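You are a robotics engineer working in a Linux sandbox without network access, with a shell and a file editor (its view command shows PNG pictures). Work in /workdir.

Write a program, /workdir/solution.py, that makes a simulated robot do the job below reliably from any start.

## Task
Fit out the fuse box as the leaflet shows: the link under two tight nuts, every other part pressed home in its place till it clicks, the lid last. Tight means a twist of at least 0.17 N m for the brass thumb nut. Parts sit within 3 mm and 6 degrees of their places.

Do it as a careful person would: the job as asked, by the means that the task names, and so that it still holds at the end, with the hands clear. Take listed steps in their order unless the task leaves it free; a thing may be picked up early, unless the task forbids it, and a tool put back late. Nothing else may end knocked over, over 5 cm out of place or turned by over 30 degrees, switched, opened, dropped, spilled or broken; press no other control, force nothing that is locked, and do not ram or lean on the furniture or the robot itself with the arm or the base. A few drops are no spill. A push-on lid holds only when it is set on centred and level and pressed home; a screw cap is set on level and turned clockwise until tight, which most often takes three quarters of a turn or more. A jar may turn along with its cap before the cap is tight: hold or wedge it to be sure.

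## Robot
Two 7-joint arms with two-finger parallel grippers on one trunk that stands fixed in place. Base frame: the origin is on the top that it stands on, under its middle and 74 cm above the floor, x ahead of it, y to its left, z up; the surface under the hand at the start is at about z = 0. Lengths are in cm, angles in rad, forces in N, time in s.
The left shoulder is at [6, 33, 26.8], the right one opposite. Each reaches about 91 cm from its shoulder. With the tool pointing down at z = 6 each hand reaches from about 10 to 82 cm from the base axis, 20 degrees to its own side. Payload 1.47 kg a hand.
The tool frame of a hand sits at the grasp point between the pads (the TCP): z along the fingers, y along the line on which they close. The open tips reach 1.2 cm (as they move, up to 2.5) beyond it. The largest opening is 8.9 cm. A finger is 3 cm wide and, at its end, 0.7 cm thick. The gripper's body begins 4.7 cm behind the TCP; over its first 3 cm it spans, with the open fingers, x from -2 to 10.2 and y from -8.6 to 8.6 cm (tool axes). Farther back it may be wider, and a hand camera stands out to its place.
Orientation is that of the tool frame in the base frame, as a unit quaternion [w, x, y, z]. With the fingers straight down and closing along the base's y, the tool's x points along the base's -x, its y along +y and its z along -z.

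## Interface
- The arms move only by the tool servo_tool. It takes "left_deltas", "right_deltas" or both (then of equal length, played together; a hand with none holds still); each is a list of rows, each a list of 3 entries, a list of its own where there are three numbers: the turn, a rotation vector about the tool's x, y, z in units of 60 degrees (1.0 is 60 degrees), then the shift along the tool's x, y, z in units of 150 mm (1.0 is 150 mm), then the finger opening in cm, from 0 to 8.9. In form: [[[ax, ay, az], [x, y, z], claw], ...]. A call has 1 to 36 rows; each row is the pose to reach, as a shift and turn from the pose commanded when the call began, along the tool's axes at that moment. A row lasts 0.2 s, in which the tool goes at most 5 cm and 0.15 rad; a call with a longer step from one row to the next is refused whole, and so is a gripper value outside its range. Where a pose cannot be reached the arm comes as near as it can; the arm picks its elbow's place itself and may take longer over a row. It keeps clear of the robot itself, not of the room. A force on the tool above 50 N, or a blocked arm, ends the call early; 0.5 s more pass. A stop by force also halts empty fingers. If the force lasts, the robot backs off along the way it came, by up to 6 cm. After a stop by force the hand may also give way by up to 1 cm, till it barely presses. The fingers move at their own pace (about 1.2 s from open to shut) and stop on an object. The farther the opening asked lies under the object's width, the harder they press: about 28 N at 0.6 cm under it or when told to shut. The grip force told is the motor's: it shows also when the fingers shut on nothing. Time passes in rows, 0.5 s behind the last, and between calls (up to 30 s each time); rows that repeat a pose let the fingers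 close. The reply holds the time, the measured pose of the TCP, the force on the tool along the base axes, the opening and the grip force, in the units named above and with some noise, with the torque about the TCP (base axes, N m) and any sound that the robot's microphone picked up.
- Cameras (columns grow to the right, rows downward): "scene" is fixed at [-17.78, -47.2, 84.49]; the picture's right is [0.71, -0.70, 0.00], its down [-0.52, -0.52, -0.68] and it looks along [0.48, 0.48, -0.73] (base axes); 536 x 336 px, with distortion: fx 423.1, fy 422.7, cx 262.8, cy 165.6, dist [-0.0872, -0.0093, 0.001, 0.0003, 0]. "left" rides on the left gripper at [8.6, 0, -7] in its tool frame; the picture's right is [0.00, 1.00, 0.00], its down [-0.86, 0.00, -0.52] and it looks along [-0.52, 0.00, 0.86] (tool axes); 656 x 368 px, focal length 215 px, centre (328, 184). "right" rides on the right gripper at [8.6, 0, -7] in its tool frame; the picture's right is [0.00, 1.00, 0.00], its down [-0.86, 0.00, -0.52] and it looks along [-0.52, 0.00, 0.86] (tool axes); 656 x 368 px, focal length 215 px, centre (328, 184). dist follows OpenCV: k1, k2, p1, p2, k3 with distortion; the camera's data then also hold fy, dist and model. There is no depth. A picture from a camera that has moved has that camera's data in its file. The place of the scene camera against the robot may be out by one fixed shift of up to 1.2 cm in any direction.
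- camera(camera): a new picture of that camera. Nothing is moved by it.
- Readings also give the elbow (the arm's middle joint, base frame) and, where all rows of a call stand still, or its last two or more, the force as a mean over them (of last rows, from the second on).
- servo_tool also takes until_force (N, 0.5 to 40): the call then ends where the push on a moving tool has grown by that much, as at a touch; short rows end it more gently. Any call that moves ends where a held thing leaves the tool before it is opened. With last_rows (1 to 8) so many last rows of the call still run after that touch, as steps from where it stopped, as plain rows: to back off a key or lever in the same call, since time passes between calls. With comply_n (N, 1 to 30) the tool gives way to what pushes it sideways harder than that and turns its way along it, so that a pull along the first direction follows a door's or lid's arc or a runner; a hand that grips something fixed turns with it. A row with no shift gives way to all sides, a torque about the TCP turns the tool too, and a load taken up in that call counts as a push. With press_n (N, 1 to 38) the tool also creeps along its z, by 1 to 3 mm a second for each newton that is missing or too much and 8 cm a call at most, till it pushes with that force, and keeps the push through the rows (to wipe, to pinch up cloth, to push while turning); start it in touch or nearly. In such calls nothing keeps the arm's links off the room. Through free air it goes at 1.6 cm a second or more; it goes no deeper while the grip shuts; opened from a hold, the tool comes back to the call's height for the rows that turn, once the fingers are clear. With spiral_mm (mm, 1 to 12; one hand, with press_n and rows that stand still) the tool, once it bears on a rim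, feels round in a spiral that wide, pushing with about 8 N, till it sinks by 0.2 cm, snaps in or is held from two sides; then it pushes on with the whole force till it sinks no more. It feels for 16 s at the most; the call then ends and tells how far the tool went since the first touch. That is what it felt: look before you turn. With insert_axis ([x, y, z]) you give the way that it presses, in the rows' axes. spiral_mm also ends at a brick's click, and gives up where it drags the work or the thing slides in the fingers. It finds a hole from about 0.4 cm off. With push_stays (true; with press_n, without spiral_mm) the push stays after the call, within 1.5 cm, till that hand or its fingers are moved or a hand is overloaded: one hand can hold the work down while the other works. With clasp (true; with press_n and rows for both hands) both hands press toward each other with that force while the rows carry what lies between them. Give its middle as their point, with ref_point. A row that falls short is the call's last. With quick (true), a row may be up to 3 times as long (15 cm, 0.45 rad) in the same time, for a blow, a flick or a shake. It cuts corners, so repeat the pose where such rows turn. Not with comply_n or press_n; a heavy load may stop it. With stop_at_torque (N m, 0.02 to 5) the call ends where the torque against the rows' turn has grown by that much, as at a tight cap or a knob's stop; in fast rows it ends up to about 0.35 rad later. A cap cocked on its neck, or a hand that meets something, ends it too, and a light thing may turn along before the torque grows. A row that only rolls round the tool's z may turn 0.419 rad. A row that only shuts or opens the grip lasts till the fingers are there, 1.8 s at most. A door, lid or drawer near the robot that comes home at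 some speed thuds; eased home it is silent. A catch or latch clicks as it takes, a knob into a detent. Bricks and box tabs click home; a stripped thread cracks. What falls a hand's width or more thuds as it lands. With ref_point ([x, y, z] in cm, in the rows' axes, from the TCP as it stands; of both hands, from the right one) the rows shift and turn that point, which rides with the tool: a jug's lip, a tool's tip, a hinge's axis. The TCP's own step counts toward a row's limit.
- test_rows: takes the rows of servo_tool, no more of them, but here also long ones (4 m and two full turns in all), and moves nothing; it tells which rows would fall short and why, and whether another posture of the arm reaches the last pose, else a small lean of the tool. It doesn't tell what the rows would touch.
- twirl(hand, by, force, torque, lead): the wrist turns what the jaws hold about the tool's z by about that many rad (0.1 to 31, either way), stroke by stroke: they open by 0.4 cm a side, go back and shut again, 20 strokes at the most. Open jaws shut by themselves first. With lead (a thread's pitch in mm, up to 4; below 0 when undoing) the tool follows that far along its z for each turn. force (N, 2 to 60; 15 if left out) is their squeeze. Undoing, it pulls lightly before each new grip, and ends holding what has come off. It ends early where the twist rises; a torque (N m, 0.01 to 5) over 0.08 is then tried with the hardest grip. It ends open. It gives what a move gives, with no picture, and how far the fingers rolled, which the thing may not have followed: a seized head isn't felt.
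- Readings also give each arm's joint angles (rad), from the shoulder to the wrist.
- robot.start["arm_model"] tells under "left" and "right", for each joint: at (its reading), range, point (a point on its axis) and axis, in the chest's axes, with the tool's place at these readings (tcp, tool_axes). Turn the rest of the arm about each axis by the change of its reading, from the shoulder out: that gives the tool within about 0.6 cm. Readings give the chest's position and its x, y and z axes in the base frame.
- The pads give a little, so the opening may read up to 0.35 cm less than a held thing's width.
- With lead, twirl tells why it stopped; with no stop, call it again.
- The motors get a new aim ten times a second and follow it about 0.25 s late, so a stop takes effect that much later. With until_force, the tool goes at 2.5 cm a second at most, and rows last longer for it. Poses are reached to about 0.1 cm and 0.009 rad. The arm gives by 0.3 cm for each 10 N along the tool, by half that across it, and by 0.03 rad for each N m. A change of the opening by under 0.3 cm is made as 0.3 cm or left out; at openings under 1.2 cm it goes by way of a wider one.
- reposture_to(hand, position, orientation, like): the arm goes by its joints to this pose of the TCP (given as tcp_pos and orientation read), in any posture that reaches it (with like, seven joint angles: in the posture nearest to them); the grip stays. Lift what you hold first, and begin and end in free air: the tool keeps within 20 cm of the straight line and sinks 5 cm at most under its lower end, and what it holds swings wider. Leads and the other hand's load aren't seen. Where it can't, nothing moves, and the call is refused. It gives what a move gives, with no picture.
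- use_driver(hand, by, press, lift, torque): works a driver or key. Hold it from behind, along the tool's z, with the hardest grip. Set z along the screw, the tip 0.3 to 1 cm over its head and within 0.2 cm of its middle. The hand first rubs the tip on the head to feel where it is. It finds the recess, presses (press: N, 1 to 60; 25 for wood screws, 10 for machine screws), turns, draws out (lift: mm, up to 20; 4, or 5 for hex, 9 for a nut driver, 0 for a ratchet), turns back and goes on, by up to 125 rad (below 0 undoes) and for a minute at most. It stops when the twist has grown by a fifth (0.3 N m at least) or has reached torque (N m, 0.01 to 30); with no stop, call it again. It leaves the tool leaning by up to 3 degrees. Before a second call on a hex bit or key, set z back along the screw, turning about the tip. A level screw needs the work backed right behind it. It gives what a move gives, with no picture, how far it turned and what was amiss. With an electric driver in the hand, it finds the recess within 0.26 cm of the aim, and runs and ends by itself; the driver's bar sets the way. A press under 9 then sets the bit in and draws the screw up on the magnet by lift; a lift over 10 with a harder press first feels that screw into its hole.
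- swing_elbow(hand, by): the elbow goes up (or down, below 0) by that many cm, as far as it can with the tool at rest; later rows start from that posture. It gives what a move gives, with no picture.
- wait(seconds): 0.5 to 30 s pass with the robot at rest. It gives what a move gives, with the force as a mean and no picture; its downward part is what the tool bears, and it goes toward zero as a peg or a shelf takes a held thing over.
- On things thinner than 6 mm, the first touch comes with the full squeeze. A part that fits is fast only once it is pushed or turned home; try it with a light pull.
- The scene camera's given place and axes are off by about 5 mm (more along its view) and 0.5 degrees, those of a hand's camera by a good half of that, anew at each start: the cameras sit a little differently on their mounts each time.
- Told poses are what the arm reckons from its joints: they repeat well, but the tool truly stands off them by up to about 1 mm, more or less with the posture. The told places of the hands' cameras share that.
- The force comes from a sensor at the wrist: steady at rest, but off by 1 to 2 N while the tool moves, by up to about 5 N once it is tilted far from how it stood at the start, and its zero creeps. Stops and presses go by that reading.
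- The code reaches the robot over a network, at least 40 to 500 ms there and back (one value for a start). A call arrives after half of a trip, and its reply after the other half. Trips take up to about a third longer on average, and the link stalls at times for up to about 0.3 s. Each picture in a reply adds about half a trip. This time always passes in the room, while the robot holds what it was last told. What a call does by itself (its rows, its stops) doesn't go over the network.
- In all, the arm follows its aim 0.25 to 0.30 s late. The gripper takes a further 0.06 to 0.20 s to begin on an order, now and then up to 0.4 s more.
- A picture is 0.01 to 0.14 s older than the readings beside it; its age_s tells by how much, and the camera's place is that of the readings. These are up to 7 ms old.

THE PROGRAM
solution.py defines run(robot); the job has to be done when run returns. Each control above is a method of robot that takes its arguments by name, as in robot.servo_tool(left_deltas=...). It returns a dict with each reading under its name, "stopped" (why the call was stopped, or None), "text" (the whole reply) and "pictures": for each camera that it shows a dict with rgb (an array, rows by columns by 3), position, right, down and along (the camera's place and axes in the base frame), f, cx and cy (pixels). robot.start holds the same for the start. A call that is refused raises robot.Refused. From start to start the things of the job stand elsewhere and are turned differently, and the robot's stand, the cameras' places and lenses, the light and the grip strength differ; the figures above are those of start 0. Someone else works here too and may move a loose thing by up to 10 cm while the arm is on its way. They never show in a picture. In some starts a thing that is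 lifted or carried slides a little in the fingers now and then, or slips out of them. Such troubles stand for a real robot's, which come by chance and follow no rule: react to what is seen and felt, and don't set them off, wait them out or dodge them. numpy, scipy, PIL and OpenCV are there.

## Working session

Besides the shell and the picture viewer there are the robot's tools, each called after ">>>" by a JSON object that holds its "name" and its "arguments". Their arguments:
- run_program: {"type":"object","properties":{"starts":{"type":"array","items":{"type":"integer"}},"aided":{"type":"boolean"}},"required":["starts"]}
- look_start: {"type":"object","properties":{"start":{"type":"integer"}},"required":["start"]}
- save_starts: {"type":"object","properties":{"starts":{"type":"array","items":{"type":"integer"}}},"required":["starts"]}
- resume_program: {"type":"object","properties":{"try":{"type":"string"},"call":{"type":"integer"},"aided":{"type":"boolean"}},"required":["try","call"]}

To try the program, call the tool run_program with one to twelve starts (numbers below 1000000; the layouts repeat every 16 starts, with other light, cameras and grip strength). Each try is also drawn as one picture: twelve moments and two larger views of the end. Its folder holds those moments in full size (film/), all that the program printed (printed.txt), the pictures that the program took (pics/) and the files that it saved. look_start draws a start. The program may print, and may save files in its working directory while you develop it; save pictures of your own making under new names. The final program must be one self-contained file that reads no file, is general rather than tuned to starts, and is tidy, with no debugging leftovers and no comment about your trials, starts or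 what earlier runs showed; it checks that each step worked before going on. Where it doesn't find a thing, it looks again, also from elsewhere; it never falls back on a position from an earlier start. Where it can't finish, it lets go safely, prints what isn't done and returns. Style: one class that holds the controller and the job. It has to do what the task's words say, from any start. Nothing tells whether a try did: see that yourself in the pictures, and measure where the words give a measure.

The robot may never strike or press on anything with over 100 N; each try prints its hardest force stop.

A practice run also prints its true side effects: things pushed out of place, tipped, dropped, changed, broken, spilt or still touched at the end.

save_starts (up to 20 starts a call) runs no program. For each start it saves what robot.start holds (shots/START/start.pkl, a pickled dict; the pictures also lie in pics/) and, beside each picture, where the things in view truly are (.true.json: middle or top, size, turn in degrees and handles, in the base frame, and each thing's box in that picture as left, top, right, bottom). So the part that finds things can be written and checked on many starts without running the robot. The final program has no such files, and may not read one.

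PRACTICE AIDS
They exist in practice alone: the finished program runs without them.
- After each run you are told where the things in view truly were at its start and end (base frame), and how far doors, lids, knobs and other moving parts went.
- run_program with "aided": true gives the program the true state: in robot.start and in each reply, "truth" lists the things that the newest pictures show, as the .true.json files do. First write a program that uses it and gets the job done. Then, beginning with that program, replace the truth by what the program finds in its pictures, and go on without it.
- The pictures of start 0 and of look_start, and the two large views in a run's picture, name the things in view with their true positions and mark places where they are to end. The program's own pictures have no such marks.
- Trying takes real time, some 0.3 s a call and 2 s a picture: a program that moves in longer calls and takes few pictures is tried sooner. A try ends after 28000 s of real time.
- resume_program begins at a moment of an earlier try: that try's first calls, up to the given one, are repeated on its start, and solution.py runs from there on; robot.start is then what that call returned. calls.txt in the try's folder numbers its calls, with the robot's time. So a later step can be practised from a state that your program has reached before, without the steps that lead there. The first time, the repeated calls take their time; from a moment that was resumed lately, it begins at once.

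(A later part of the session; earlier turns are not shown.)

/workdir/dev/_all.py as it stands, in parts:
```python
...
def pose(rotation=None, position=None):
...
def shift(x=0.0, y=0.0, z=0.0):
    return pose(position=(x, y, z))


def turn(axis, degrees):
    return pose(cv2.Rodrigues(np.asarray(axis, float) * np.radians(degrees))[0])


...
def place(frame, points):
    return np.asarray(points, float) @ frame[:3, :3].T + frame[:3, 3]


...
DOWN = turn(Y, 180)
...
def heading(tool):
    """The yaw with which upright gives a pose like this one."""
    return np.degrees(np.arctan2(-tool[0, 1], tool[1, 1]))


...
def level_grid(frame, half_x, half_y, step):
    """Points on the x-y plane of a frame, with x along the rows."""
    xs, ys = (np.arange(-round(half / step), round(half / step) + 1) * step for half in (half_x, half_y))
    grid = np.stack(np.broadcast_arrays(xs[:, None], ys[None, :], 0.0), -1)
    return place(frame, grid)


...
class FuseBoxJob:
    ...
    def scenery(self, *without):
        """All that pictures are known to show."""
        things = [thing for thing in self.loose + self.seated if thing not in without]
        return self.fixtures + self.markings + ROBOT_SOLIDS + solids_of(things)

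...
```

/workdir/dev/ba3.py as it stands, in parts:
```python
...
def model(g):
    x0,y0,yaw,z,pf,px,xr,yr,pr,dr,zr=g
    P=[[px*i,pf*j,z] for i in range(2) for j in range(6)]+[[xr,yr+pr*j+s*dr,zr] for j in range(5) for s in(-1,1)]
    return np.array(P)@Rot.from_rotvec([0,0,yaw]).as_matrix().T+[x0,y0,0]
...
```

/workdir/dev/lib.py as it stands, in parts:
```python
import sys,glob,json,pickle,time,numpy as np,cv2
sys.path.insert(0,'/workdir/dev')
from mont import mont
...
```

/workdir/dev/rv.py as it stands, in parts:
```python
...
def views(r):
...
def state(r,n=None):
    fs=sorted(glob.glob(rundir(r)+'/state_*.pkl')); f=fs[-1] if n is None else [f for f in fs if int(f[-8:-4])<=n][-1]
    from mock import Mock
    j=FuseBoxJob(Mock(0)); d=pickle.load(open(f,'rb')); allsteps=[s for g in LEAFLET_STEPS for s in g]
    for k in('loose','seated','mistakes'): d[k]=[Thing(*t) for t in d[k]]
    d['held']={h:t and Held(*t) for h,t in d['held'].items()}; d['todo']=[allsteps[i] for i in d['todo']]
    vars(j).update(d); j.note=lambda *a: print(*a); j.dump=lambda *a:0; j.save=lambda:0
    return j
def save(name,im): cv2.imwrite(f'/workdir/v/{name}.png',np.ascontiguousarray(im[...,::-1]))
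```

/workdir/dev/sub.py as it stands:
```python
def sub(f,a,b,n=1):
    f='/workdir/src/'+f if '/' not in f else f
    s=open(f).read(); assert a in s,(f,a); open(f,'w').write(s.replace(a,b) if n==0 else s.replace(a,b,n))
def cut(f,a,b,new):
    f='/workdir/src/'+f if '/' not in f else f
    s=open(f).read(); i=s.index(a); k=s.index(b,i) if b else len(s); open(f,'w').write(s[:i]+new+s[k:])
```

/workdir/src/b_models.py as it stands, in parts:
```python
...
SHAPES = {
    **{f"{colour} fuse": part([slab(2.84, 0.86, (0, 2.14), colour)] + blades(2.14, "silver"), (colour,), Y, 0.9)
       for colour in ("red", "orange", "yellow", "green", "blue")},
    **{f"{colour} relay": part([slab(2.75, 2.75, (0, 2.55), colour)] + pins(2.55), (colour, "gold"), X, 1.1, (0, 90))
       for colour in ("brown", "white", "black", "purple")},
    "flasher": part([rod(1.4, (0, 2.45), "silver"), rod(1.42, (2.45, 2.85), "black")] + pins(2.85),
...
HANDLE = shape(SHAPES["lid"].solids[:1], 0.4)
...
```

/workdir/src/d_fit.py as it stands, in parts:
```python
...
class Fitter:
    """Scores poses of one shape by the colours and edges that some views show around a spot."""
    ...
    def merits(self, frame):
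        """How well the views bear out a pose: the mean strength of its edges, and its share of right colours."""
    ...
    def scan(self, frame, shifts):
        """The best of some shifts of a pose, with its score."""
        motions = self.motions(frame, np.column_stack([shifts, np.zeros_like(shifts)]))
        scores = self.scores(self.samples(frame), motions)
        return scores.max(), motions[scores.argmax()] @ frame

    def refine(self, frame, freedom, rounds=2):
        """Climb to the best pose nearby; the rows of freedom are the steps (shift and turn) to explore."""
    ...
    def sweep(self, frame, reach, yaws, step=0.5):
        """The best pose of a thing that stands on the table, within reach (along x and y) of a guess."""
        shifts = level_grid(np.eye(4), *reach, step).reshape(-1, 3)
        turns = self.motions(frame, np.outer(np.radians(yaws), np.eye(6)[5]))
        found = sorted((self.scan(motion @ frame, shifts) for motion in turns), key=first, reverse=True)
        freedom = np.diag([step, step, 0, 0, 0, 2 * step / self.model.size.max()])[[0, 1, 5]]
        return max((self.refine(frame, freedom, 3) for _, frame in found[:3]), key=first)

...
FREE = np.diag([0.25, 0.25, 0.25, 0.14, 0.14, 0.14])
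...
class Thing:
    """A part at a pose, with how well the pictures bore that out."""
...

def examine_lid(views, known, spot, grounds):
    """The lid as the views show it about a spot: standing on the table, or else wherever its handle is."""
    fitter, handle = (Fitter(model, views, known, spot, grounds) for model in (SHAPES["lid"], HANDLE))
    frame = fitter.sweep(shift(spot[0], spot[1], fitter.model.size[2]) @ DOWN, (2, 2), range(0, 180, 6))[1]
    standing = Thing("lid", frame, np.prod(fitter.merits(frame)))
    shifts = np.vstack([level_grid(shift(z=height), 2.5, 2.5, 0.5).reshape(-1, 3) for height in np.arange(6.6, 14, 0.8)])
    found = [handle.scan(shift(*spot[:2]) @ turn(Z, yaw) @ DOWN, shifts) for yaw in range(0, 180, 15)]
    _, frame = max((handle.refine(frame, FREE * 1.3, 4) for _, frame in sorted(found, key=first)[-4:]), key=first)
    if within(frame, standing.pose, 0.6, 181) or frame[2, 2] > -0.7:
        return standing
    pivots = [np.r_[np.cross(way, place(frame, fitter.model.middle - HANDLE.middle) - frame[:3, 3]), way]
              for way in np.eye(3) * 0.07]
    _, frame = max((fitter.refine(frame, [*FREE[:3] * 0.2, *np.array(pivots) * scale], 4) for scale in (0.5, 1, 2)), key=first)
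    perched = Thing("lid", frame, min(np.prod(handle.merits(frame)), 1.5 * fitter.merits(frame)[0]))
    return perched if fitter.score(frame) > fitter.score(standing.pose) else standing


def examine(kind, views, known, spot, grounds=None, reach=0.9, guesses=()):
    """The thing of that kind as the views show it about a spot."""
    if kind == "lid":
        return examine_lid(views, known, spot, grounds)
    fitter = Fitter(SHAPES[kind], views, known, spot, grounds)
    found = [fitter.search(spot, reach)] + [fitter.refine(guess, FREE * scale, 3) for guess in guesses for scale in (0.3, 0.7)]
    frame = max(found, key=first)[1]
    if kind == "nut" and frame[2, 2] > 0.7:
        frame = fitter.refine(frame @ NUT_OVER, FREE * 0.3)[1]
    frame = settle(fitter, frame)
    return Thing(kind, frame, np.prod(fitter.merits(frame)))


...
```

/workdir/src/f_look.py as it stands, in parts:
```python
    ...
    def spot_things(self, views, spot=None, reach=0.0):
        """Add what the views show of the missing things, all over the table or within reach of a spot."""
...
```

```bash
cd /workdir; W=130 ./lg 035 78
```

```text
[1027 t2293] review lid lid 0.22 0.23 [38.83 38.73 3.3 ] [-0. 0. -1.]
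[1027 t2293] grasp lid left set 0.19 3.84 [38.83 38.73 7.65] [ 0. 0. -1.]
[1040 t2316] held lid 148.15 133.26 [0.14 0.67] [ 0.06 -0.03 -0.05] [ 0. 0.21 -0. ] ('err', [-0.75, 0.27, -6.75], 0)
[1042 t2320] DROPPED [0.4 0.3 5. 3. ]
[1051 t2333] spotted [] missing 1
[1076 t2411] spotted [('lid', [35.6, 13.1, 6.2], np.float64(0.23))] missing 0
[1083 t2452] review lid lid 0.00 0.01 [32.82 10.17 1.72] [-0.08 -0.2 -0.98]
[1083 t2452] SETBACK the lid isn't where it was seen
[1089 t2461] spotted [] missing 1
[1112 t2517] spotted [] missing 1
[1112 t2517] SETBACK no lid is to be seen
[1136 t2579] spotted [] missing 1
[1136 t2579] SETBACK no lid is to be seen
[1164 t2657] spotted [('lid', [35.7, 13.1, 6.3], np.float64(0.22))] missing 0
[1172 t2699] review lid lid 0.01 0.00 [33.22 9.49 2.79] [ 0.09 0. -1. ]
[1172 t2699] SETBACK the lid isn't where it was seen
[1178 t2709] spotted [] missing 1
[1204 t2784] spotted [] missing 1
[1204 t2784] SETBACK no lid is to be seen
[1230 t2853] spotted [] missing 1
[1230 t2853] SETBACK no lid is to be seen
[1258 t2937] spotted [('lid', [35.6, 13.1, 6.2], np.float64(0.22))] missing 0
[1265 t2982] review lid lid 0.04 0.03 [35.12 13.44 3.3 ] [-0. 0. -1.]
[1265 t2982] SETBACK the lid isn't where it was seen
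[1271 t2995] spotted [] missing 1
[1295 t3053] spotted [] missing 1
[1295 t3053] SETBACK no lid is to be seen
[1318 t3110] spotted [('lid', [35.7, 13.0, 6.3], np.float64(0.24))] missing 0
[1323 t3133] review lid lid 0.02 0.02 [35.29 12.61 3.3 ] [-0. 0. -1.]
[1323 t3133] SETBACK the lid isn't where it was seen
[1329 t3144] spotted [] missing 1
[1356 t3226] spotted [] missing 1
[1356 t3226] SETBACK no lid is to be seen
[1381 t3299] spotted [('lid', [35.7, 13.1, 6.3], np.float64(0.25))] missing 0
[1387 t3325] review lid lid 0.00 0.01 [35.58 12.93 3.3 ] [-0. 0. -1.]
[1387 t3325] SETBACK the lid isn't where it was seen
[1395 t3337] spotted [] missing 1
[1418 t3398] spotted [] missing 1
[1418 t3398] SETBACK no lid is to be seen
[1447 t3477] spotted [('lid', [35.7, 13.0, 6.3], np.float64(0.24))] missing 0
[1452 t3513] review lid lid 0.00 0.01 [35.68 12.87 3.3 ] [-0. 0. -1.]
[1452 t3513] SETBACK the lid isn't where it was seen
[1459 t3524] spotted [] missing 1
[1483 t3595] spotted [] missing 1
[1483 t3595] SETBACK no lid is to be seen
[1506 t3661] spotted [] missing 1
[1506 t3661] SETBACK no lid is to be seen
[1533 t3749] spotted [('lid', [35.6, 13.1, 6.2], np.float64(0.23))] missing 0
[1540 t3791] review lid lid 0.03 0.04 [35.14 12.59 3.3 ] [-0. 0. -1.]
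[1540 t3791] SETBACK the lid isn't where it was seen
[1547 t3802] spotted [] missing 1
[1573 t3861] spotted [] missing 1
[1573 t3861] SETBACK no lid is to be seen
[1596 t3925] spotted [('lid', [35.6, 13.1, 6.2], np.float64(0.2))] missing 0
[1602 t3962] review lid lid 0.00 0.00 [32.68 9.28 2.94] [-0.08 0.16 -0.98]
[1602 t3962] SETBACK the lid isn't where it was seen
[1608 t3971] spotted [] missing 1
[1631 t4023] spotted [] missing 1
[1631 t4023] SETBACK no lid is to be seen
[1663 t4118] spotted [('lid', [35.7, 13.1, 6.1], np.float64(0.21))] missing 0
[1668 t4158] review lid lid 0.01 0.01 [35.71 12.93 3.3 ] [-0. 0. -1.]
[1668 t4158] SETBACK the lid isn't where it was seen
[1674 t4168] spotted [] missing 1
[1699 t4231] spotted [] missing 1
[1699 t4231] SETBACK no lid is to be seen
[1723 t4301] spotted [('lid', [35.6, 13.1, 6.2], np.float64(0.25))] missing 0
[1728 t4339] review lid lid -0.00 -0.00 [35.48 13.27 3.3 ] [-0. 0. -1.]
[1728 t4339] SETBACK the lid isn't where it was seen
[1734 t4349] spotted [] missing 1
[1764 t4420] spotted [] missing 1
[1764 t4420] SETBACK no lid is to be seen
[1790 t4508] spotted [] missing 1
[1790 t4508] SETBACK no lid is to be seen
[1815 t4572] spotted [] missing 1
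[1815 t4572] SETBACK no lid is to be seen
[1845 t4661] spotted [] missing 1
[1845 t4661] SETBACK no lid is to be seen
[1871 t4732] spotted [('lid', [35.7, 13.0, 6.3], np.float64(0.25))] missing 0
[1878 t4764] review lid lid 0.02 0.01 [32.51 10.08 1.36] [-0.14 -0.1 -0.99]
[1878 t4764] SETBACK the lid isn't where it was seen
[1885 t4776] spotted [] missing 1
[1908 t4835] spotted [] missing 1
[1908 t4835] SETBACK no lid is to be seen
```

```bash
cd /workdir && cat > /tmp/a7.py <<'EOF'
from rv import *
V=[v for v in views(sys.argv[1]) if v.n in eval(sys.argv[2])]; print([v.n for v in V])
while len(V)<4: V.append(V[-1])
save('m',np.vstack([np.hstack([v.rgb for v in V[0:2]]),np.hstack([v.rgb for v in V[-2:]])]))
EOF
./py /tmp/a7.py 035 "[*range(1043,1052),*range(1077,1084)]"
```

```text
[1047, 1049, 1051, 1081, 1083]
```

View /workdir/v/m.png

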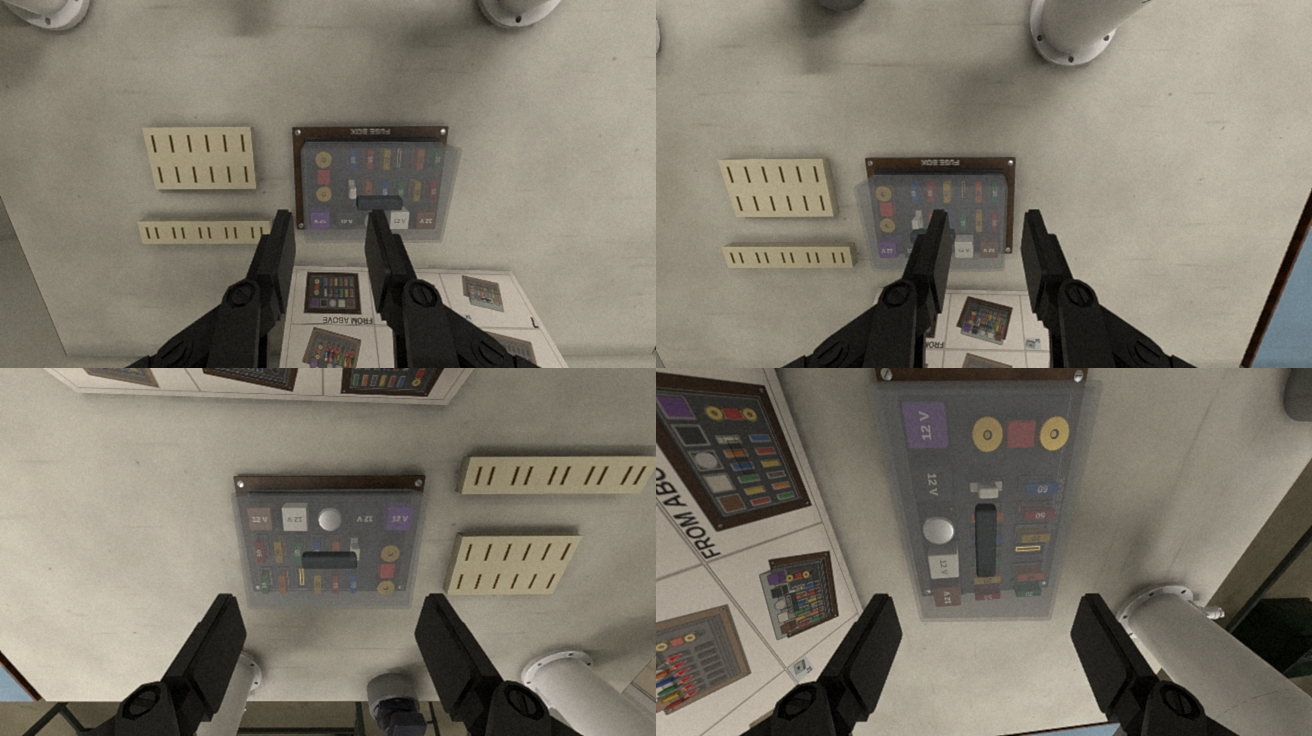

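```bash
cd /workdir && cat > /tmp/e6.py <<'EOF'
import sys,re; sys.path.insert(0,'/workdir/dev')
from sub import *
cut('d_fit.py','def examine_lid','def examine(kind','''def examine_lid(views, known, spot, grounds):
    """The lid as the views show it about a spot: standing on the table, or else wherever its handle is."""
    fitter, handle = (Fitter(model, views, known, spot, grounds) for model in (SHAPES["lid"], HANDLE))
    _, frame = fitter.sweep(shift(spot[0], spot[1], fitter.model.size[2]) @ DOWN, (2, 2), range(0, 180, 6))
    standing = Thing("lid", frame, np.prod(fitter.merits(frame)))
    if standing.merit > 0.15:
        return standing
    layers = [level_grid(shift(z=height), 2.7, 2.7, 0.27).reshape(-1, 3) for height in np.arange(6.6, 14, 0.55)]
    found = [handle.scan(shift(*spot[:2]) @ turn(Z, yaw) @ DOWN, np.vstack(layers)) for yaw in range(0, 180, 6)]
    found = [handle.refine(frame, FREE * scale, 3) for _, frame in sorted(found, key=first)[-4:] for scale in (0.4, 1.2)]
    _, frame = max(found, key=first)
    merit, lever = np.prod(handle.merits(frame)), place(frame, fitter.model.middle) - place(frame, HANDLE.middle)
    pivots = np.array([np.r_[np.cross(way, lever), way] for way in np.eye(3) * 0.04])
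    _, frame = max((fitter.refine(frame, pivots * scale, 4) for scale in (0.5, 1, 2)), key=first)
    perched = Thing("lid", frame, min(merit, 1.5 * fitter.merits(frame)[0]) * (frame[2, 2] < -0.7))
    return max(standing, perched, key=lambda thing: thing.merit)


''')
EOF
./py /tmp/e6.py; cat > /tmp/a8.py <<'EOF'
from rv import *
np.set_printoptions(precision=2,suppress=True,linewidth=200)
def show(T,vs,j,t0): print('  ',round(T.merit,2),T.middle,T.pose[2,:3],round(heading(T.pose)),'latest',np.array(Fitter(T.shape,vs[-1:],j.scenery(),T.middle).merits(T.pose)),round(time.time()-t0,1))
j=state('033'); j.mistakes=[]; j.loose=[]
V={v.n:v for v in views('035')}; ns=sorted(V)
for a,b in ((1043,1052),(1077,1084),(1084,1090),(1165,1173),(1259,1266),(1319,1324),(1382,1388),(1597,1603)):
    vs=[V[n] for n in ns if a<=n<b]; t0=time.time(); show(examine('lid',vs,j.scenery(),np.array([35.6,13.1,6.2])),vs,j,t0)
for a,b in ((1043,1052),(1084,1090),(1090,1113),(1113,1137)):
    vs=[V[n] for n in ns if a<=n<b]; j.loose=[]; j.spot_things(vs,np.array([35,13.,10]) if len(vs)==3 else None,26)
j.loose=[]
V={v.n:v for v in views('034')}; ns=sorted(V)
for a,b in ((1046,1055),(1055,1060)):
    vs=[V[n] for n in ns if a<=n<b]; t0=time.time(); show(examine('lid',vs,j.scenery(),np.array([36.7,25.1,6.2])),vs,j,t0)
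    for p in ((20,30,3),(30,-5,3),(35,10,3)): show(examine('lid',vs,j.scenery(),np.array(p,float)),vs,j,t0)
EOF
./py /tmp/a8.py
```

```text
   0.01 [35.86 13.13  3.3 ] [-0.  0. -1.] 176 latest [0.03 0.44] 3.9
   0.04 [35.17 12.59  3.3 ] [-0.  0. -1.] 1 latest [0.08 0.49] 2.6
   0.02 [33.6  10.28  3.17] [ 0.32  0.01 -0.95] -176 latest [0.01 0.46] 4.1
   0.01 [33.24  9.53  2.99] [ 0.05  0.09 -0.99] 162 latest [0.01 0.52] 2.7
   0.05 [35.08 13.44  3.3 ] [-0.  0. -1.] 0 latest [0.07 0.57] 2.7
   0.0 [33.42  9.53  2.95] [ 0.12 -0.01 -0.99] 160 latest [0.   0.65] 2.8
   0.02 [31.65  9.24  2.68] [-0.49  0.26 -0.83] 177 latest [0.02 0.53] 2.7
   0.03 [35.18 12.61  3.3 ] [-0.  0. -1.] 0 latest [0.07 0.47] 2.7
spotted [] missing 1
spotted [('lid', [35.6, 12.4, 6.2], np.float64(0.14))] missing 0
spotted [('lid', [35.7, 13.1, 6.3], np.float64(0.26))] missing 0
spotted [('lid', [35.6, 13.1, 6.3], np.float64(0.29))] missing 0
   0.3 [36.74 25.12  6.41] [-0.01  0.32 -0.95] 166 latest [0.2  0.76] 4.7
   0.0 [27.6  36.56  3.3 ] [-0.  0. -1.] 75 latest [0.   0.88] 8.8
   0.0 [11.09 -9.91  3.3 ] [-0.  0. -1.] 110 latest [0.   0.88] 14.9
   0.02 [33.19  7.34  2.09] [ 0.15  0.06 -0.99] -180 latest [-0.04  0.4 ] 18.9
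   0.27 [36.85 25.1   6.67] [-0.    0.32 -0.95] 167 latest [0.15 0.77] 2.9
   0.0 [30.32 33.58  3.3 ] [-0.  0. -1.] 51 latest [0.01 0.86] 6.0
   0.0 [15.3  -7.25  3.3 ] [-0.  0. -1.] 147 latest [0. 0.] 10.0
   0.0 [33.13 11.36  3.3 ] [-0.  0. -1.] 175 latest [0.01 0.46] 12.9
```

```bash
cd /workdir && wc -l src/*.py && cat mk && ls runs | tail -20
```

```text
   374 src/a_geom.py
   116 src/b_models.py
   164 src/c_views.py
   381 src/d_fit.py
   152 src/d_grasp.py
   283 src/e_motion.py
   196 src/f_look.py
   551 src/g_work.py
  2217 total
#!/usr/bin/env bash
cd /workdir; cat src/*.py "$@" > solution.py; python3 -m py_compile solution.py && wc -l solution.py
028_start55
029_start0
030_start0
031_start56
031_start58
031_start61
031_start62
031_start63
031_start67
032_start65
032_start66
032_start68
032_start73
032_start74
032_start75
032_start76
032_start78
033_start78
034_start78
035_start78
```

```bash
cd /workdir && cat src/a_geom.py src/b_models.py
```

```text
"""Fit out the fuse box with two arms.

Loose parts lie on their sides. One hand picks a part up by its edges and hands it to the
other, which takes it by its top and presses it into its socket. Everything is found by fitting
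solid models to pictures of the hand cameras, which are calibrated on the box at the start.

Lengths are in cm. A pose is a 4 x 4 matrix. A part's own frame has its origin in the middle of
its top, z toward its pins and x along its socket's slots.
"""
import contextlib
import functools
import itertools
from types import SimpleNamespace

import cv2
import numpy as np
from scipy.optimize import least_squares
from scipy.spatial.transform import Rotation

HANDS = ("left", "right")
SIDE = {"left": 1.0, "right": -1.0}
OTHER = {"left": "right", "right": "left"}
X, Y, Z = np.eye(3)
WIDE = 8.9


# ---------------------------------------------------------------------------------- poses

def pose(rotation=None, position=None):
    result = np.eye(4)
    if rotation is not None:
        result[:3, :3] = rotation
    if position is not None:
        result[:3, 3] = position
    return result


def shift(x=0.0, y=0.0, z=0.0):
    return pose(position=(x, y, z))


def turn(axis, degrees):
    return pose(cv2.Rodrigues(np.asarray(axis, float) * np.radians(degrees))[0])


def nudge(change):
    """The pose made of a shift and a rotation vector."""
    return pose(cv2.Rodrigues(np.array(change[3:6], float))[0], change[:3])


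def inverse(frame):
    return pose(frame[:3, :3].T, -frame[:3, :3].T @ frame[:3, 3])


def place(frame, points):
    return np.asarray(points, float) @ frame[:3, :3].T + frame[:3, 3]


def unit(vector):
    vector = np.asarray(vector, float)
    return vector / np.maximum(np.linalg.norm(vector, axis=-1, keepdims=True), 1e-9)


def axes(z_axis, x_hint, position=None):
    """The pose with this z whose x is as near to the hint as it can be."""
    z_axis = unit(z_axis)
    y_axis = unit(np.cross(z_axis, x_hint))
    return pose(np.column_stack([np.cross(y_axis, z_axis), y_axis, z_axis]), position)


def rotation_vector(frame):
    return Rotation.from_matrix(frame[:3, :3]).as_rotvec()


def gap(first, second):
    """Distance and angle (degrees) between two poses."""
    cosine = (np.trace(first[:3, :3].T @ second[:3, :3]) - 1) / 2
    return np.linalg.norm(first[:3, 3] - second[:3, 3]), np.degrees(np.arccos(np.clip(cosine, -1, 1)))


def within(first, second, distance, degrees):
    return max(np.divide(gap(first, second), (distance, degrees))) < 1


def line(start, end, step):
    """Poses at even steps on the straight way from one pose to another, as many as one call takes at most."""
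    change = inverse(start) @ end
    change = np.r_[change[:3, 3], rotation_vector(change)]
    count = min(34, int(max(np.linalg.norm(change[:3]) / step, np.linalg.norm(change[3:]) / 0.13)) + 1)
    return [start @ nudge(change * i / count) for i in range(1, count + 1)]


DOWN = turn(Y, 180)
CAMERA = shift(8.6, 0, -7) @ axes((-0.518, 0, 0.855), Y)


def upright(position, yaw=0.0, pitch=0.0):
    """A tool pose with the fingers down; pitch swings them forward, away from the camera."""
    return shift(*position) @ turn(Z, yaw) @ turn(Y, -pitch) @ DOWN


def heading(tool):
    """The yaw with which upright gives a pose like this one."""
    return np.degrees(np.arctan2(-tool[0, 1], tool[1, 1]))


def looking_at(target, distance, yaw, slant):
    """The tool pose whose camera sees the target from that far, slanted from straight above."""
    tool = upright(target, yaw, slant - 31.2)
    return shift(*(-tool[:3, :3] @ (CAMERA[:3, 3] + distance * CAMERA[:3, 2]))) @ tool


# --------------------------------------------------------------------------------- solids

def prism(outline, z_range, material=None, smooth=False):
    """A convex solid along z over a counterclockwise outline."""
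    outline = np.asarray(outline, float)
    sides = np.roll(outline, -1, axis=0) - outline
    normals = unit(np.column_stack([sides[:, 1], -sides[:, 0], np.zeros(len(sides))]))
    offsets = np.r_[(normals[:, :2] * outline).sum(1), -z_range[0], z_range[1]]
    corners = np.vstack([np.column_stack([outline, np.full(len(outline), z)]) for z in z_range])
    return SimpleNamespace(normals=np.vstack([normals, -Z, Z]), offsets=offsets, corners=corners,
                           material=material, smooth=smooth)


def block(x_range, y_range, z_range, material=None):
    (x0, x1), (y0, y1) = sorted(x_range), sorted(y_range)
    return prism([(x0, y0), (x1, y0), (x1, y1), (x0, y1)], sorted(z_range), material)


def slab(width, depth, z_range, material=None, x=0.0, y=0.0):
    return block((x - width / 2, x + width / 2), (y - depth / 2, y + depth / 2), z_range, material)


def rod(radius, z_range, material=None, x=0.0, y=0.0, sides=16):
    angles = np.arange(sides) * 2 * np.pi / sides
    outline = np.column_stack([x + radius * np.cos(angles), y + radius * np.sin(angles)])
    return prism(outline, z_range, material, smooth=True)


def moved(solids, frame):
    result = []
    for solid in solids:
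        normals = solid.normals @ frame[:3, :3].T
        result.append(SimpleNamespace(
            normals=normals, offsets=solid.offsets + normals @ frame[:3, 3],
            corners=place(frame, solid.corners), material=solid.material, smooth=solid.smooth))
    return result


def clearance(points, solids):
    """For each point, a lower bound of its distance to the solids (below 0 inside one)."""
    result = np.full(len(points), 99.0)
    for solid in solids:
        result = np.minimum(result, (points @ solid.normals.T - solid.offsets).max(1))
    return result


def hidden(points, eye, solids):
    """Whether an opaque solid lies between the eye and each point."""
    rays = points - eye
    limit = 1 - 0.03 / np.linalg.norm(rays, axis=1)
    result = np.zeros(len(points), bool)
    for solid in (solid for solid in solids if solid.material != "clear"):
        rate = rays @ solid.normals.T
        rate[np.abs(rate) < 1e-9] = 1e-9
        cut = (solid.offsets - solid.normals @ eye) / rate
        enter = np.where(rate < 0, cut, 0).max(1)
        leave = np.where(rate > 0, cut, np.inf).min(1)
        result |= (enter < leave) & (enter < limit)
    return result


def spaced(start, end, step):
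    """The middles of equal pieces of a line, and the length of one piece."""
    length = np.linalg.norm(end - start)
    count = max(1, round(length / step))
    return start + (end - start) * ((np.arange(count) + 0.5) / count)[:, None], length / count


def face_samples(solid, step):
    """Rows of point, normal and area that cover a prism."""
    count = len(solid.corners) // 2
    low, high = solid.corners[:count], solid.corners[count:]
    rows = []
    for i in range(count):
        spots, width = spaced(low[i], low[(i + 1) % count], step)
        rises, height = spaced(np.zeros(3), high[i] - low[i], step)
        rows += [[*(p + rise), *solid.normals[i], width * height] for p in spots for rise in rises]
    least, size = low.min(0), np.ptp(low, axis=0)
    spots, width = spaced(least, least + X * size[0], step)
    across, depth = spaced(np.zeros(3), Y * size[1], step)
    for point in (p + offset for p in spots for offset in across):
        if (solid.normals[:count] @ point < solid.offsets[:count]).all():
            rows.append([*point, *-Z, width * depth])
            rows.append([*(point + high[0] - low[0]), *Z, width * depth])
    return np.array(rows)


def edge_samples(solid, step):
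    """Rows of point, direction, both faces' normals, length and sharpness along a prism's edges."""
    count = len(solid.corners) // 2
    low, high = solid.corners[:count], solid.corners[count:]
    rows = []
    for i in range(count):
        j = (i + 1) % count
        for start, end, other, sharp in ((low[i], low[j], -Z, True), (high[i], high[j], Z, True),
                                         (low[j], high[j], solid.normals[j], not solid.smooth)):
            spots, length = spaced(start, end, step)
            rows += [[*p, *unit(end - start), *solid.normals[i], *other, length, sharp] for p in spots]
    return np.array(rows)


def shape(solids, step=0.4, **properties):
    """A model of a thing: its solids, with samples of their outer faces and edges."""
    faces, edges, materials = [], [], []
    for solid in solids:
        others = [other for other in solids if other is not solid]
        rows = face_samples(solid, step)
        faces.append(rows[clearance(rows[:, :3], others) > 0.01])
        rows = edge_samples(solid, step)
        alike = [other for other in others if other.material == solid.material]
        edges.append(rows[(clearance(rows[:, :3], alike) > 0.02) & (clearance(rows[:, :3], others) > -0.005)])
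        materials += [solid.material] * len(faces[-1])
    corners = np.vstack([solid.corners for solid in solids])
    low, high = corners.min(0), corners.max(0)
    return SimpleNamespace(solids=solids, faces=np.vstack(faces), edges=np.vstack(edges), materials=materials,
                           corners=corners, middle=(low + high) / 2, size=high - low,
                           hull=block(*zip(low, high)), **properties)


# ------------------------------------------------------------------------------ the robot

def tip_reach(opening):
    """How far the fingertips reach beyond the TCP; they swing on links."""
    return np.sqrt(5.5 ** 2 - (opening / 2 - 0.9) ** 2) - 3.0


def finger_solids(opening):
    inner, tip = opening / 2, tip_reach(opening)
    pieces = ((1.5, 0.0, 0.7, 0.0, 5.2), (0.65, 0.7, 1.3, 0.9, 4.2), (1.5, 0.4, 1.9, 3.9, 6.0),
              (1.0, 1.2, 3.5, 5.0, 8.0))
    return [block((-half, half), (side * (inner + y0), side * (inner + y1)), (tip - z0, tip - z1), "black")
            for side in (-1, 1) for half, y0, y1, z0, z1 in pieces]


def hand_solids(opening):
    return finger_solids(opening) + [slab(4.0, 7.0, (-7.7, -4.7)), slab(7.0, 11.0, (-15.0, -7.7)),
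                                     slab(3.6, 3.6, (-10.2, -6.2), x=9.3)]


@functools.cache
def hand_spheres(opening):
    """Rows of centre and radius that cover a hand, finely at the fingertips."""
    inner, tip = opening / 2, tip_reach(opening)
    rows = []
    for side in (-1, 1):
        rows += [(x, side * (inner + y), tip - z, 0.0) for x in np.linspace(-1.5, 1.5, 7) for y in (0, 0.35, 0.7)
                 for z in (0, 0.45, 0.9, 1.5, 2.2, 3.0)]
        rows += [(x, side * (inner + 1.3), tip - z, 0.0) for x in (-0.65, 0, 0.65) for z in (0.9, 1.5, 2.2, 3.0)]
        rows += [(x, side * (inner + 1.1), tip - 4.6, 0.8) for x in (-0.8, 0.8)]
        rows += [(0, side * (inner + 2.6), tip - 6.1, 1.1), (0, side * (inner / 2 + 5), -6.8, 1.8),
                 (0, side * 1.5, -6.7, 2.1), (0, side * 2.0, -10.5, 3.9), (0, side * 5.0, -16.5, 2.0)]
    rows += [(9.2, 0, -8.0, 2.4), (6.5, 0, -10.8, 1.3), (-5.2, 0, -10.5, 2.4),
             (0, 0, -15, 4.3), (0, 0, -20, 4.5), (0, 0, -25, 5.0)]
    return np.array(rows)


def body_spheres(opening):
    """The spheres of a hand without its fingertips."""
    spheres = hand_spheres(round(opening, 1))
    return spheres[spheres[:, 3] > 0]


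def arm_chain(model, chest):
    """An arm's joints in the base frame."""
    low, high = np.array(model["range"]).T
    joint_axes = unit(model["axis"])
    return SimpleNamespace(
        at=np.array(model["at"]), low=low + 0.08, high=high - 0.08, axes=joint_axes,
        points=np.array(model["point"]) + chest, cross=np.cross(np.eye(3), joint_axes[:, None]),
        tool=axes(model["tool_axes"][2], model["tool_axes"][0], np.array(model["tcp"]) + chest))


def forward(chain, angles):
    """The tool's pose, and each joint's point and axis."""
    change = (angles - chain.at)[:, None, None]
    turns = np.eye(3) + np.sin(change) * chain.cross + (1 - np.cos(change)) * chain.cross @ chain.cross
    rotation, position = np.eye(3), np.zeros(3)
    points, joint_axes = np.empty((7, 3)), np.empty((7, 3))
    for i in range(7):
        points[i], joint_axes[i] = rotation @ chain.points[i] + position, rotation @ chain.axes[i]
        rotation = rotation @ turns[i]
        position = points[i] - rotation @ chain.points[i]
    return pose(rotation, position) @ chain.tool, points, joint_axes


def converge(chain, target, angles, slack=0.0, elbow_up=0.0):
    """Damped least squares toward the target, with the joints' ranges widened by slack; the angles and what is left."""
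    low, high = chain.low - slack, chain.high + slack
    for _ in range(40):
        tool, points, joint_axes = forward(chain, angles)
        error = np.r_[(target[:3, 3] - tool[:3, 3]) / 30, rotation_vector(target @ inverse(tool))]
        jacobian = np.vstack([np.cross(joint_axes, tool[:3, 3] - points).T / 30, joint_axes.T])
        free = np.ones(7)
        for _ in range(2):
            active = jacobian * free
            solver = active.T @ np.linalg.inv(active @ active.T + 3e-4 * np.eye(6))
            wish = -elbow_up * angles * (np.arange(7) == 2) * free
            step = solver @ (error - active @ wish) + wish
            free = free * ~(((angles >= high) & (step > 0)) | ((angles <= low) & (step < 0)))
        angles = np.clip(angles + step * min(1.0, 0.5 / max(np.abs(step).max(), 1e-9)), low, high)
        if np.abs(step).max() < 3e-3:
            break
    return angles, np.linalg.norm(error)


def posture(chain, side, target):
    """Joint angles with the elbow up that reach the target, or None."""
    wrist = place(target, (0, 0, -22)) - chain.points[0]
    angles = np.array([-side * np.arctan2(wrist[1], wrist[0]), 0.0, 0.0, 1.9, 0.0, 1.2, 0.0])
    roll = forward(chain, angles)[0][:3, :3].T @ target[:3, 0]
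    angles[6] = side * -np.arctan2(roll[1], roll[0])
    wrist_only = np.eye(7)[6]
    angles, _ = converge(chain, target, angles, 9 * wrist_only, 0.5)
    angles[6] = np.clip((angles[6] + np.pi) % (2 * np.pi) - np.pi, chain.low[6] + 0.05, chain.high[6] - 0.05)
    angles, error = converge(chain, target, angles, -0.05 * wrist_only, 0.5)
    return angles if error < 4e-3 else None


def pieces(chain, start, end):
    """Postures that cut an even turning of the joints into pieces in which the tool goes fairly straight."""
    for count in (1, 2, 3, 4):
        path = np.array([forward(chain, angles)[0][:3, 3] for angles in np.linspace(start, end, 4 * count + 1)])
        straight = np.vstack([np.linspace(one, two, 4, endpoint=False) for one, two in zip(path[::4], path[4::4])])
        bulge = path[:-1] - straight
        if np.linalg.norm(bulge, axis=1).max() < 15 and bulge[:, 2].min() > -3.5:
            break
    return np.linspace(start, end, count + 1)[1:]


def strain(angles):
    """How cramped a posture is: 0 unless the arm leans far back, folds up or twists its elbow aside."""
    return np.maximum(0, [-0.8 - angles[1], angles[3] - 2.95, abs(angles[2]) - 0.3]) @ (4, 10, 2)


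def arm_spheres(chain, angles):
    """Spheres over the upper arm, and spheres over the forearm and wrist."""
    _, points, _ = forward(chain, angles)
    upper = [(*(points[1] + share * (points[3] - points[1])), 7.5) for share in (0, 0.33, 0.66, 1)]
    fore = [(*(points[3] + share * (points[4] - points[3])), 7.0) for share in (0.25, 0.5, 0.75, 1)]
    return np.array(upper), np.array(fore)


def sphere_gap(first, second):
    distances = np.linalg.norm(first[:, None, :3] - second[None, :, :3], axis=2)
    return (distances - first[:, None, 3] - second[None, :, 3]).min()


def carried(frame, spheres):
    return np.column_stack([place(frame, spheres[:, :3]), spheres[:, 3]])


def room_left(spheres, solids):
    """The least distance of the spheres from the solids."""
    return (clearance(spheres[:, :3], solids) - spheres[:, 3]).min()


ROBOT_SOLIDS = [rod(5.2, (0, 11)), slab(14.0, 5.0, (7, 12), x=-1.5), slab(14.0, 5.0, (10, 80), x=-5.0)] + [
    solid for y in (-33, 33)
    for solid in (rod(6.6, (0, 1.5), x=6, y=y), rod(5.0, (0, 18), x=6, y=y), slab(8, 6, (0, 6), x=-1, y=y))]
KEEP_OUT = ROBOT_SOLIDS + [rod(7.0, (3.1, 18), x=7.5, y=y) for y in (-33, 33)]


# ------------------------------------------------------------------- the box and its parts

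FLOOR = 3.53
FUSE_SOCKETS = [(x, 8.8 - 2.4 * i) for x in (0.3, -4.5) for i in range(6)]
RELAY_SOCKETS = [(4.7, 8.0 - 4.0 * i) for i in range(5)]
STUDS = [(0.42, -7.38), (-4.58, -7.38)]
SLOTS = np.array([(x, y, FLOOR, 1.3) for x, y in FUSE_SOCKETS]
                 + [(x, y + side, FLOOR, 1.1) for x, y in RELAY_SOCKETS for side in (-0.8, 0.8)])
BOX_SOLIDS = [slab(18.0, 24.9, (0, 0.8), "plate"), slab(14.8, 21.1, (0, 2.45), "black"),
              slab(13.8, 20.0, (0, 3.5), "black"), block((-6.3, 6.5), (-4.1, 9.8), (0, 4.1), "black"),
              block((2.9, 6.5), (-9.8, 9.8), (0, 4.1), "black")] + [
    solid for x, y in STUDS for solid in (rod(0.85, (0, 4.6), "black", x, y), rod(0.3, (0, 6.15), "gold", x, y))]
BOX_MARKINGS = ([slab(2 * half + 0.3, 0.7, (3.4, FLOOR), None, x, y) for x, y, _, half in SLOTS]
                + [slab(1.3, 7.0, (0.7, 0.82), None, x=-8.2)]
                + [rod(0.45, (0.7, 0.9), None, x, y) for x in (-8.1, 8.1) for y in (-11.5, 11.5)])
TABLE = block((-50, 150), (-150, 150), (-5, 0))
WALL = block((39.5, 60), (-150, 150), (0, 150))

# Hue (degrees), saturation and brightness against the lit table, each with its spread.
COLOURS = {
    "table": (240, 110, 0.02, 0.035, 0.85, 0.26),
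    "white": (240, 110, 0.03, 0.035, 0.95, 0.32),
    "silver": (240, 110, 0.04, 0.05, 0.98, 0.42),
    "black": (240, 110, 0.08, 0.10, 0.25, 0.38),
    "grey": (218, 12, 0.11, 0.04, 0.50, 0.18),
    "clear": (227, 15, 0.055, 0.025, 0.95, 0.18),
    "cream": (48, 8, 0.12, 0.05, 0.92, 0.26),
    "plate": (24, 8, 0.28, 0.12, 0.39, 0.30),
    "gold": (45, 3, 0.50, 0.13, 0.88, 0.42),
    "copper": (21, 3, 0.45, 0.08, 0.85, 0.32),
    "brown": (20, 4, 0.45, 0.13, 0.48, 0.28),
    "purple": (266, 6, 0.49, 0.10, 0.70, 0.28),
    "red": (2, 3, 0.71, 0.12, 0.68, 0.30),
    "orange": (25, 3, 0.80, 0.11, 0.85, 0.22),
    "yellow": (48, 3, 0.82, 0.10, 0.92, 0.20),
    "green": (139, 6, 0.58, 0.11, 0.58, 0.22),
    "blue": (221, 5, 0.70, 0.11, 0.76, 0.22),
}


def part(solids, marks, grip, depth, rolls=(0,), step=0.4):
    """A part whose first solid is its body; set in, it is held along the axis grip, that deep from its top."""
    return shape(solids, step, marks=marks, grip=grip, depth=depth, rolls=rolls, round=solids[0].smooth)


def blades(start, material):
    return [slab(0.8, 0.1, (start, start + 1.24), material, x=x) for x in (-0.8, 0.8)]


def pins(start):
    return [slab(0.64, 0.1, (start, start + 1.12), "gold", x, y) for x in (-0.65, 0.65) for y in (-0.8, 0.8)]


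SHAPES = {
    **{f"{colour} fuse": part([slab(2.84, 0.86, (0, 2.14), colour)] + blades(2.14, "silver"), (colour,), Y, 0.9)
       for colour in ("red", "orange", "yellow", "green", "blue")},
    **{f"{colour} relay": part([slab(2.75, 2.75, (0, 2.55), colour)] + pins(2.55), (colour, "gold"), X, 1.1, (0, 90))
       for colour in ("brown", "white", "black", "purple")},
    "flasher": part([rod(1.4, (0, 2.45), "silver"), rod(1.42, (2.45, 2.85), "black")] + pins(2.85),
                    ("silver", "gold"), X, 1.2, (0, 45, 90, 135)),
    "puller": part([slab(1.5, 0.8, (0, 2.13), "white"), slab(2.85, 0.9, (2.13, 2.83), "white")] + blades(2.83, "white"),
                   ("white",), Y, 1.3),
    "link": part([slab(2.1, 1.7, (0, 1.38), "red"), slab(4.0, 1.35, (1.38, 1.58), "copper")]
                 + [rod(0.96, (1.37, 1.59), "copper", x) for x in (-2.5, 2.5)]
                 + [rod(0.35, (1.35, 1.61), None, x) for x in (-2.5, 2.5)], ("copper",), Y, 1.2),
    "nut": part([rod(1.12, (0, 1.12), "gold"), rod(0.66, (1.11, 1.5), "gold"), rod(0.3, (-0.01, 1.51))],
                ("gold",), Y, 0.9, step=0.25),
    "lid": part([slab(1.44, 5.9, (0, 1.7), "grey"), slab(14.25, 20.6, (1.7, 6.6), "clear")], ("grey",), X, 1.45, step=0.6),
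}
HANDLE = shape(SHAPES["lid"].solids[:1], 0.4)
PALE = ("white relay", "flasher", "puller")
STANDING = ("link", "nut", "lid")


class Step:
    """A part's place: its kind, and its pose in the box's frame when its body rests at that height."""

    def __init__(self, kind, x, y, base):
        model = SHAPES[kind]
        length = model.size[2] if kind in STANDING else max(
            solid.corners[:, 2].max() for solid in model.solids if np.ptp(solid.corners[:, 1]) > 0.5)
        self.kind, self.seat = kind, shift(x, y, base + length) @ DOWN


def row(kinds, sockets):
    return [Step(kind, *socket, 3.62) for kind, socket in zip(kinds, sockets) if kind]


# The leaflet's steps in their order; each row of sockets runs from left to right.
LEAFLET_STEPS = [
    [Step("link", *np.mean(STUDS, axis=0), 4.6)],
    [Step("nut", *stud, 4.9) for stud in STUDS],
    row(("brown relay", "white relay", "flasher", "black relay", "purple relay"), RELAY_SOCKETS),
    row(("red fuse", "yellow fuse", "green fuse", "blue fuse", "orange fuse", "puller"), FUSE_SOCKETS[:6]),
    row(("green fuse", "orange fuse", None, "yellow fuse", "red fuse", "blue fuse"), FUSE_SOCKETS[6:]),
    [Step("lid", 0.0, 0.0, 2.45)],
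]


def rack_shape(width, depth, places, sides, length, kinds):
    """A rack with the places at which parts of some kinds may stand in its slots."""
    return shape([slab(width, depth, (0, 1.65), "cream")]
                 + [slab(length, 0.3, (-0.01, 1.0), None, x, y + side) for x, y in places for side in sides],
                 0.7, places=places, kinds=kinds)


# What stands about the box: each shape with its usual pose in the box's frame.
RACKS = [(rack_shape(10.0, 16.8, list(itertools.product((-2.5, 2.5), np.arange(-7, 7.1, 2.8))), (0,), 2.6,
                     ("fuse", "puller")), shift(-4.1, -27.0, 1.65) @ DOWN),
         (rack_shape(4.4, 23.0, [(0, 4.6 * i) for i in range(-2, 3)], (-0.8, 0.8), 2.2, ("relay", "flasher")),
          shift(8.9, -28.5, 1.65) @ DOWN)]
LEAFLET = (shape([slab(18.0, 42.2, (0, 0.05), "white", x=-9.5), slab(6.9, 9.6, (-0.02, 0.04), "black", -5.0, -13.4)], 1.0),
           shift(18.6, 0, 0) @ turn(Y, -59.5) @ DOWN)
LEAFLET_STAND = block((-32, 0), (-21.4, 21.4), (-0.1, 14))
```

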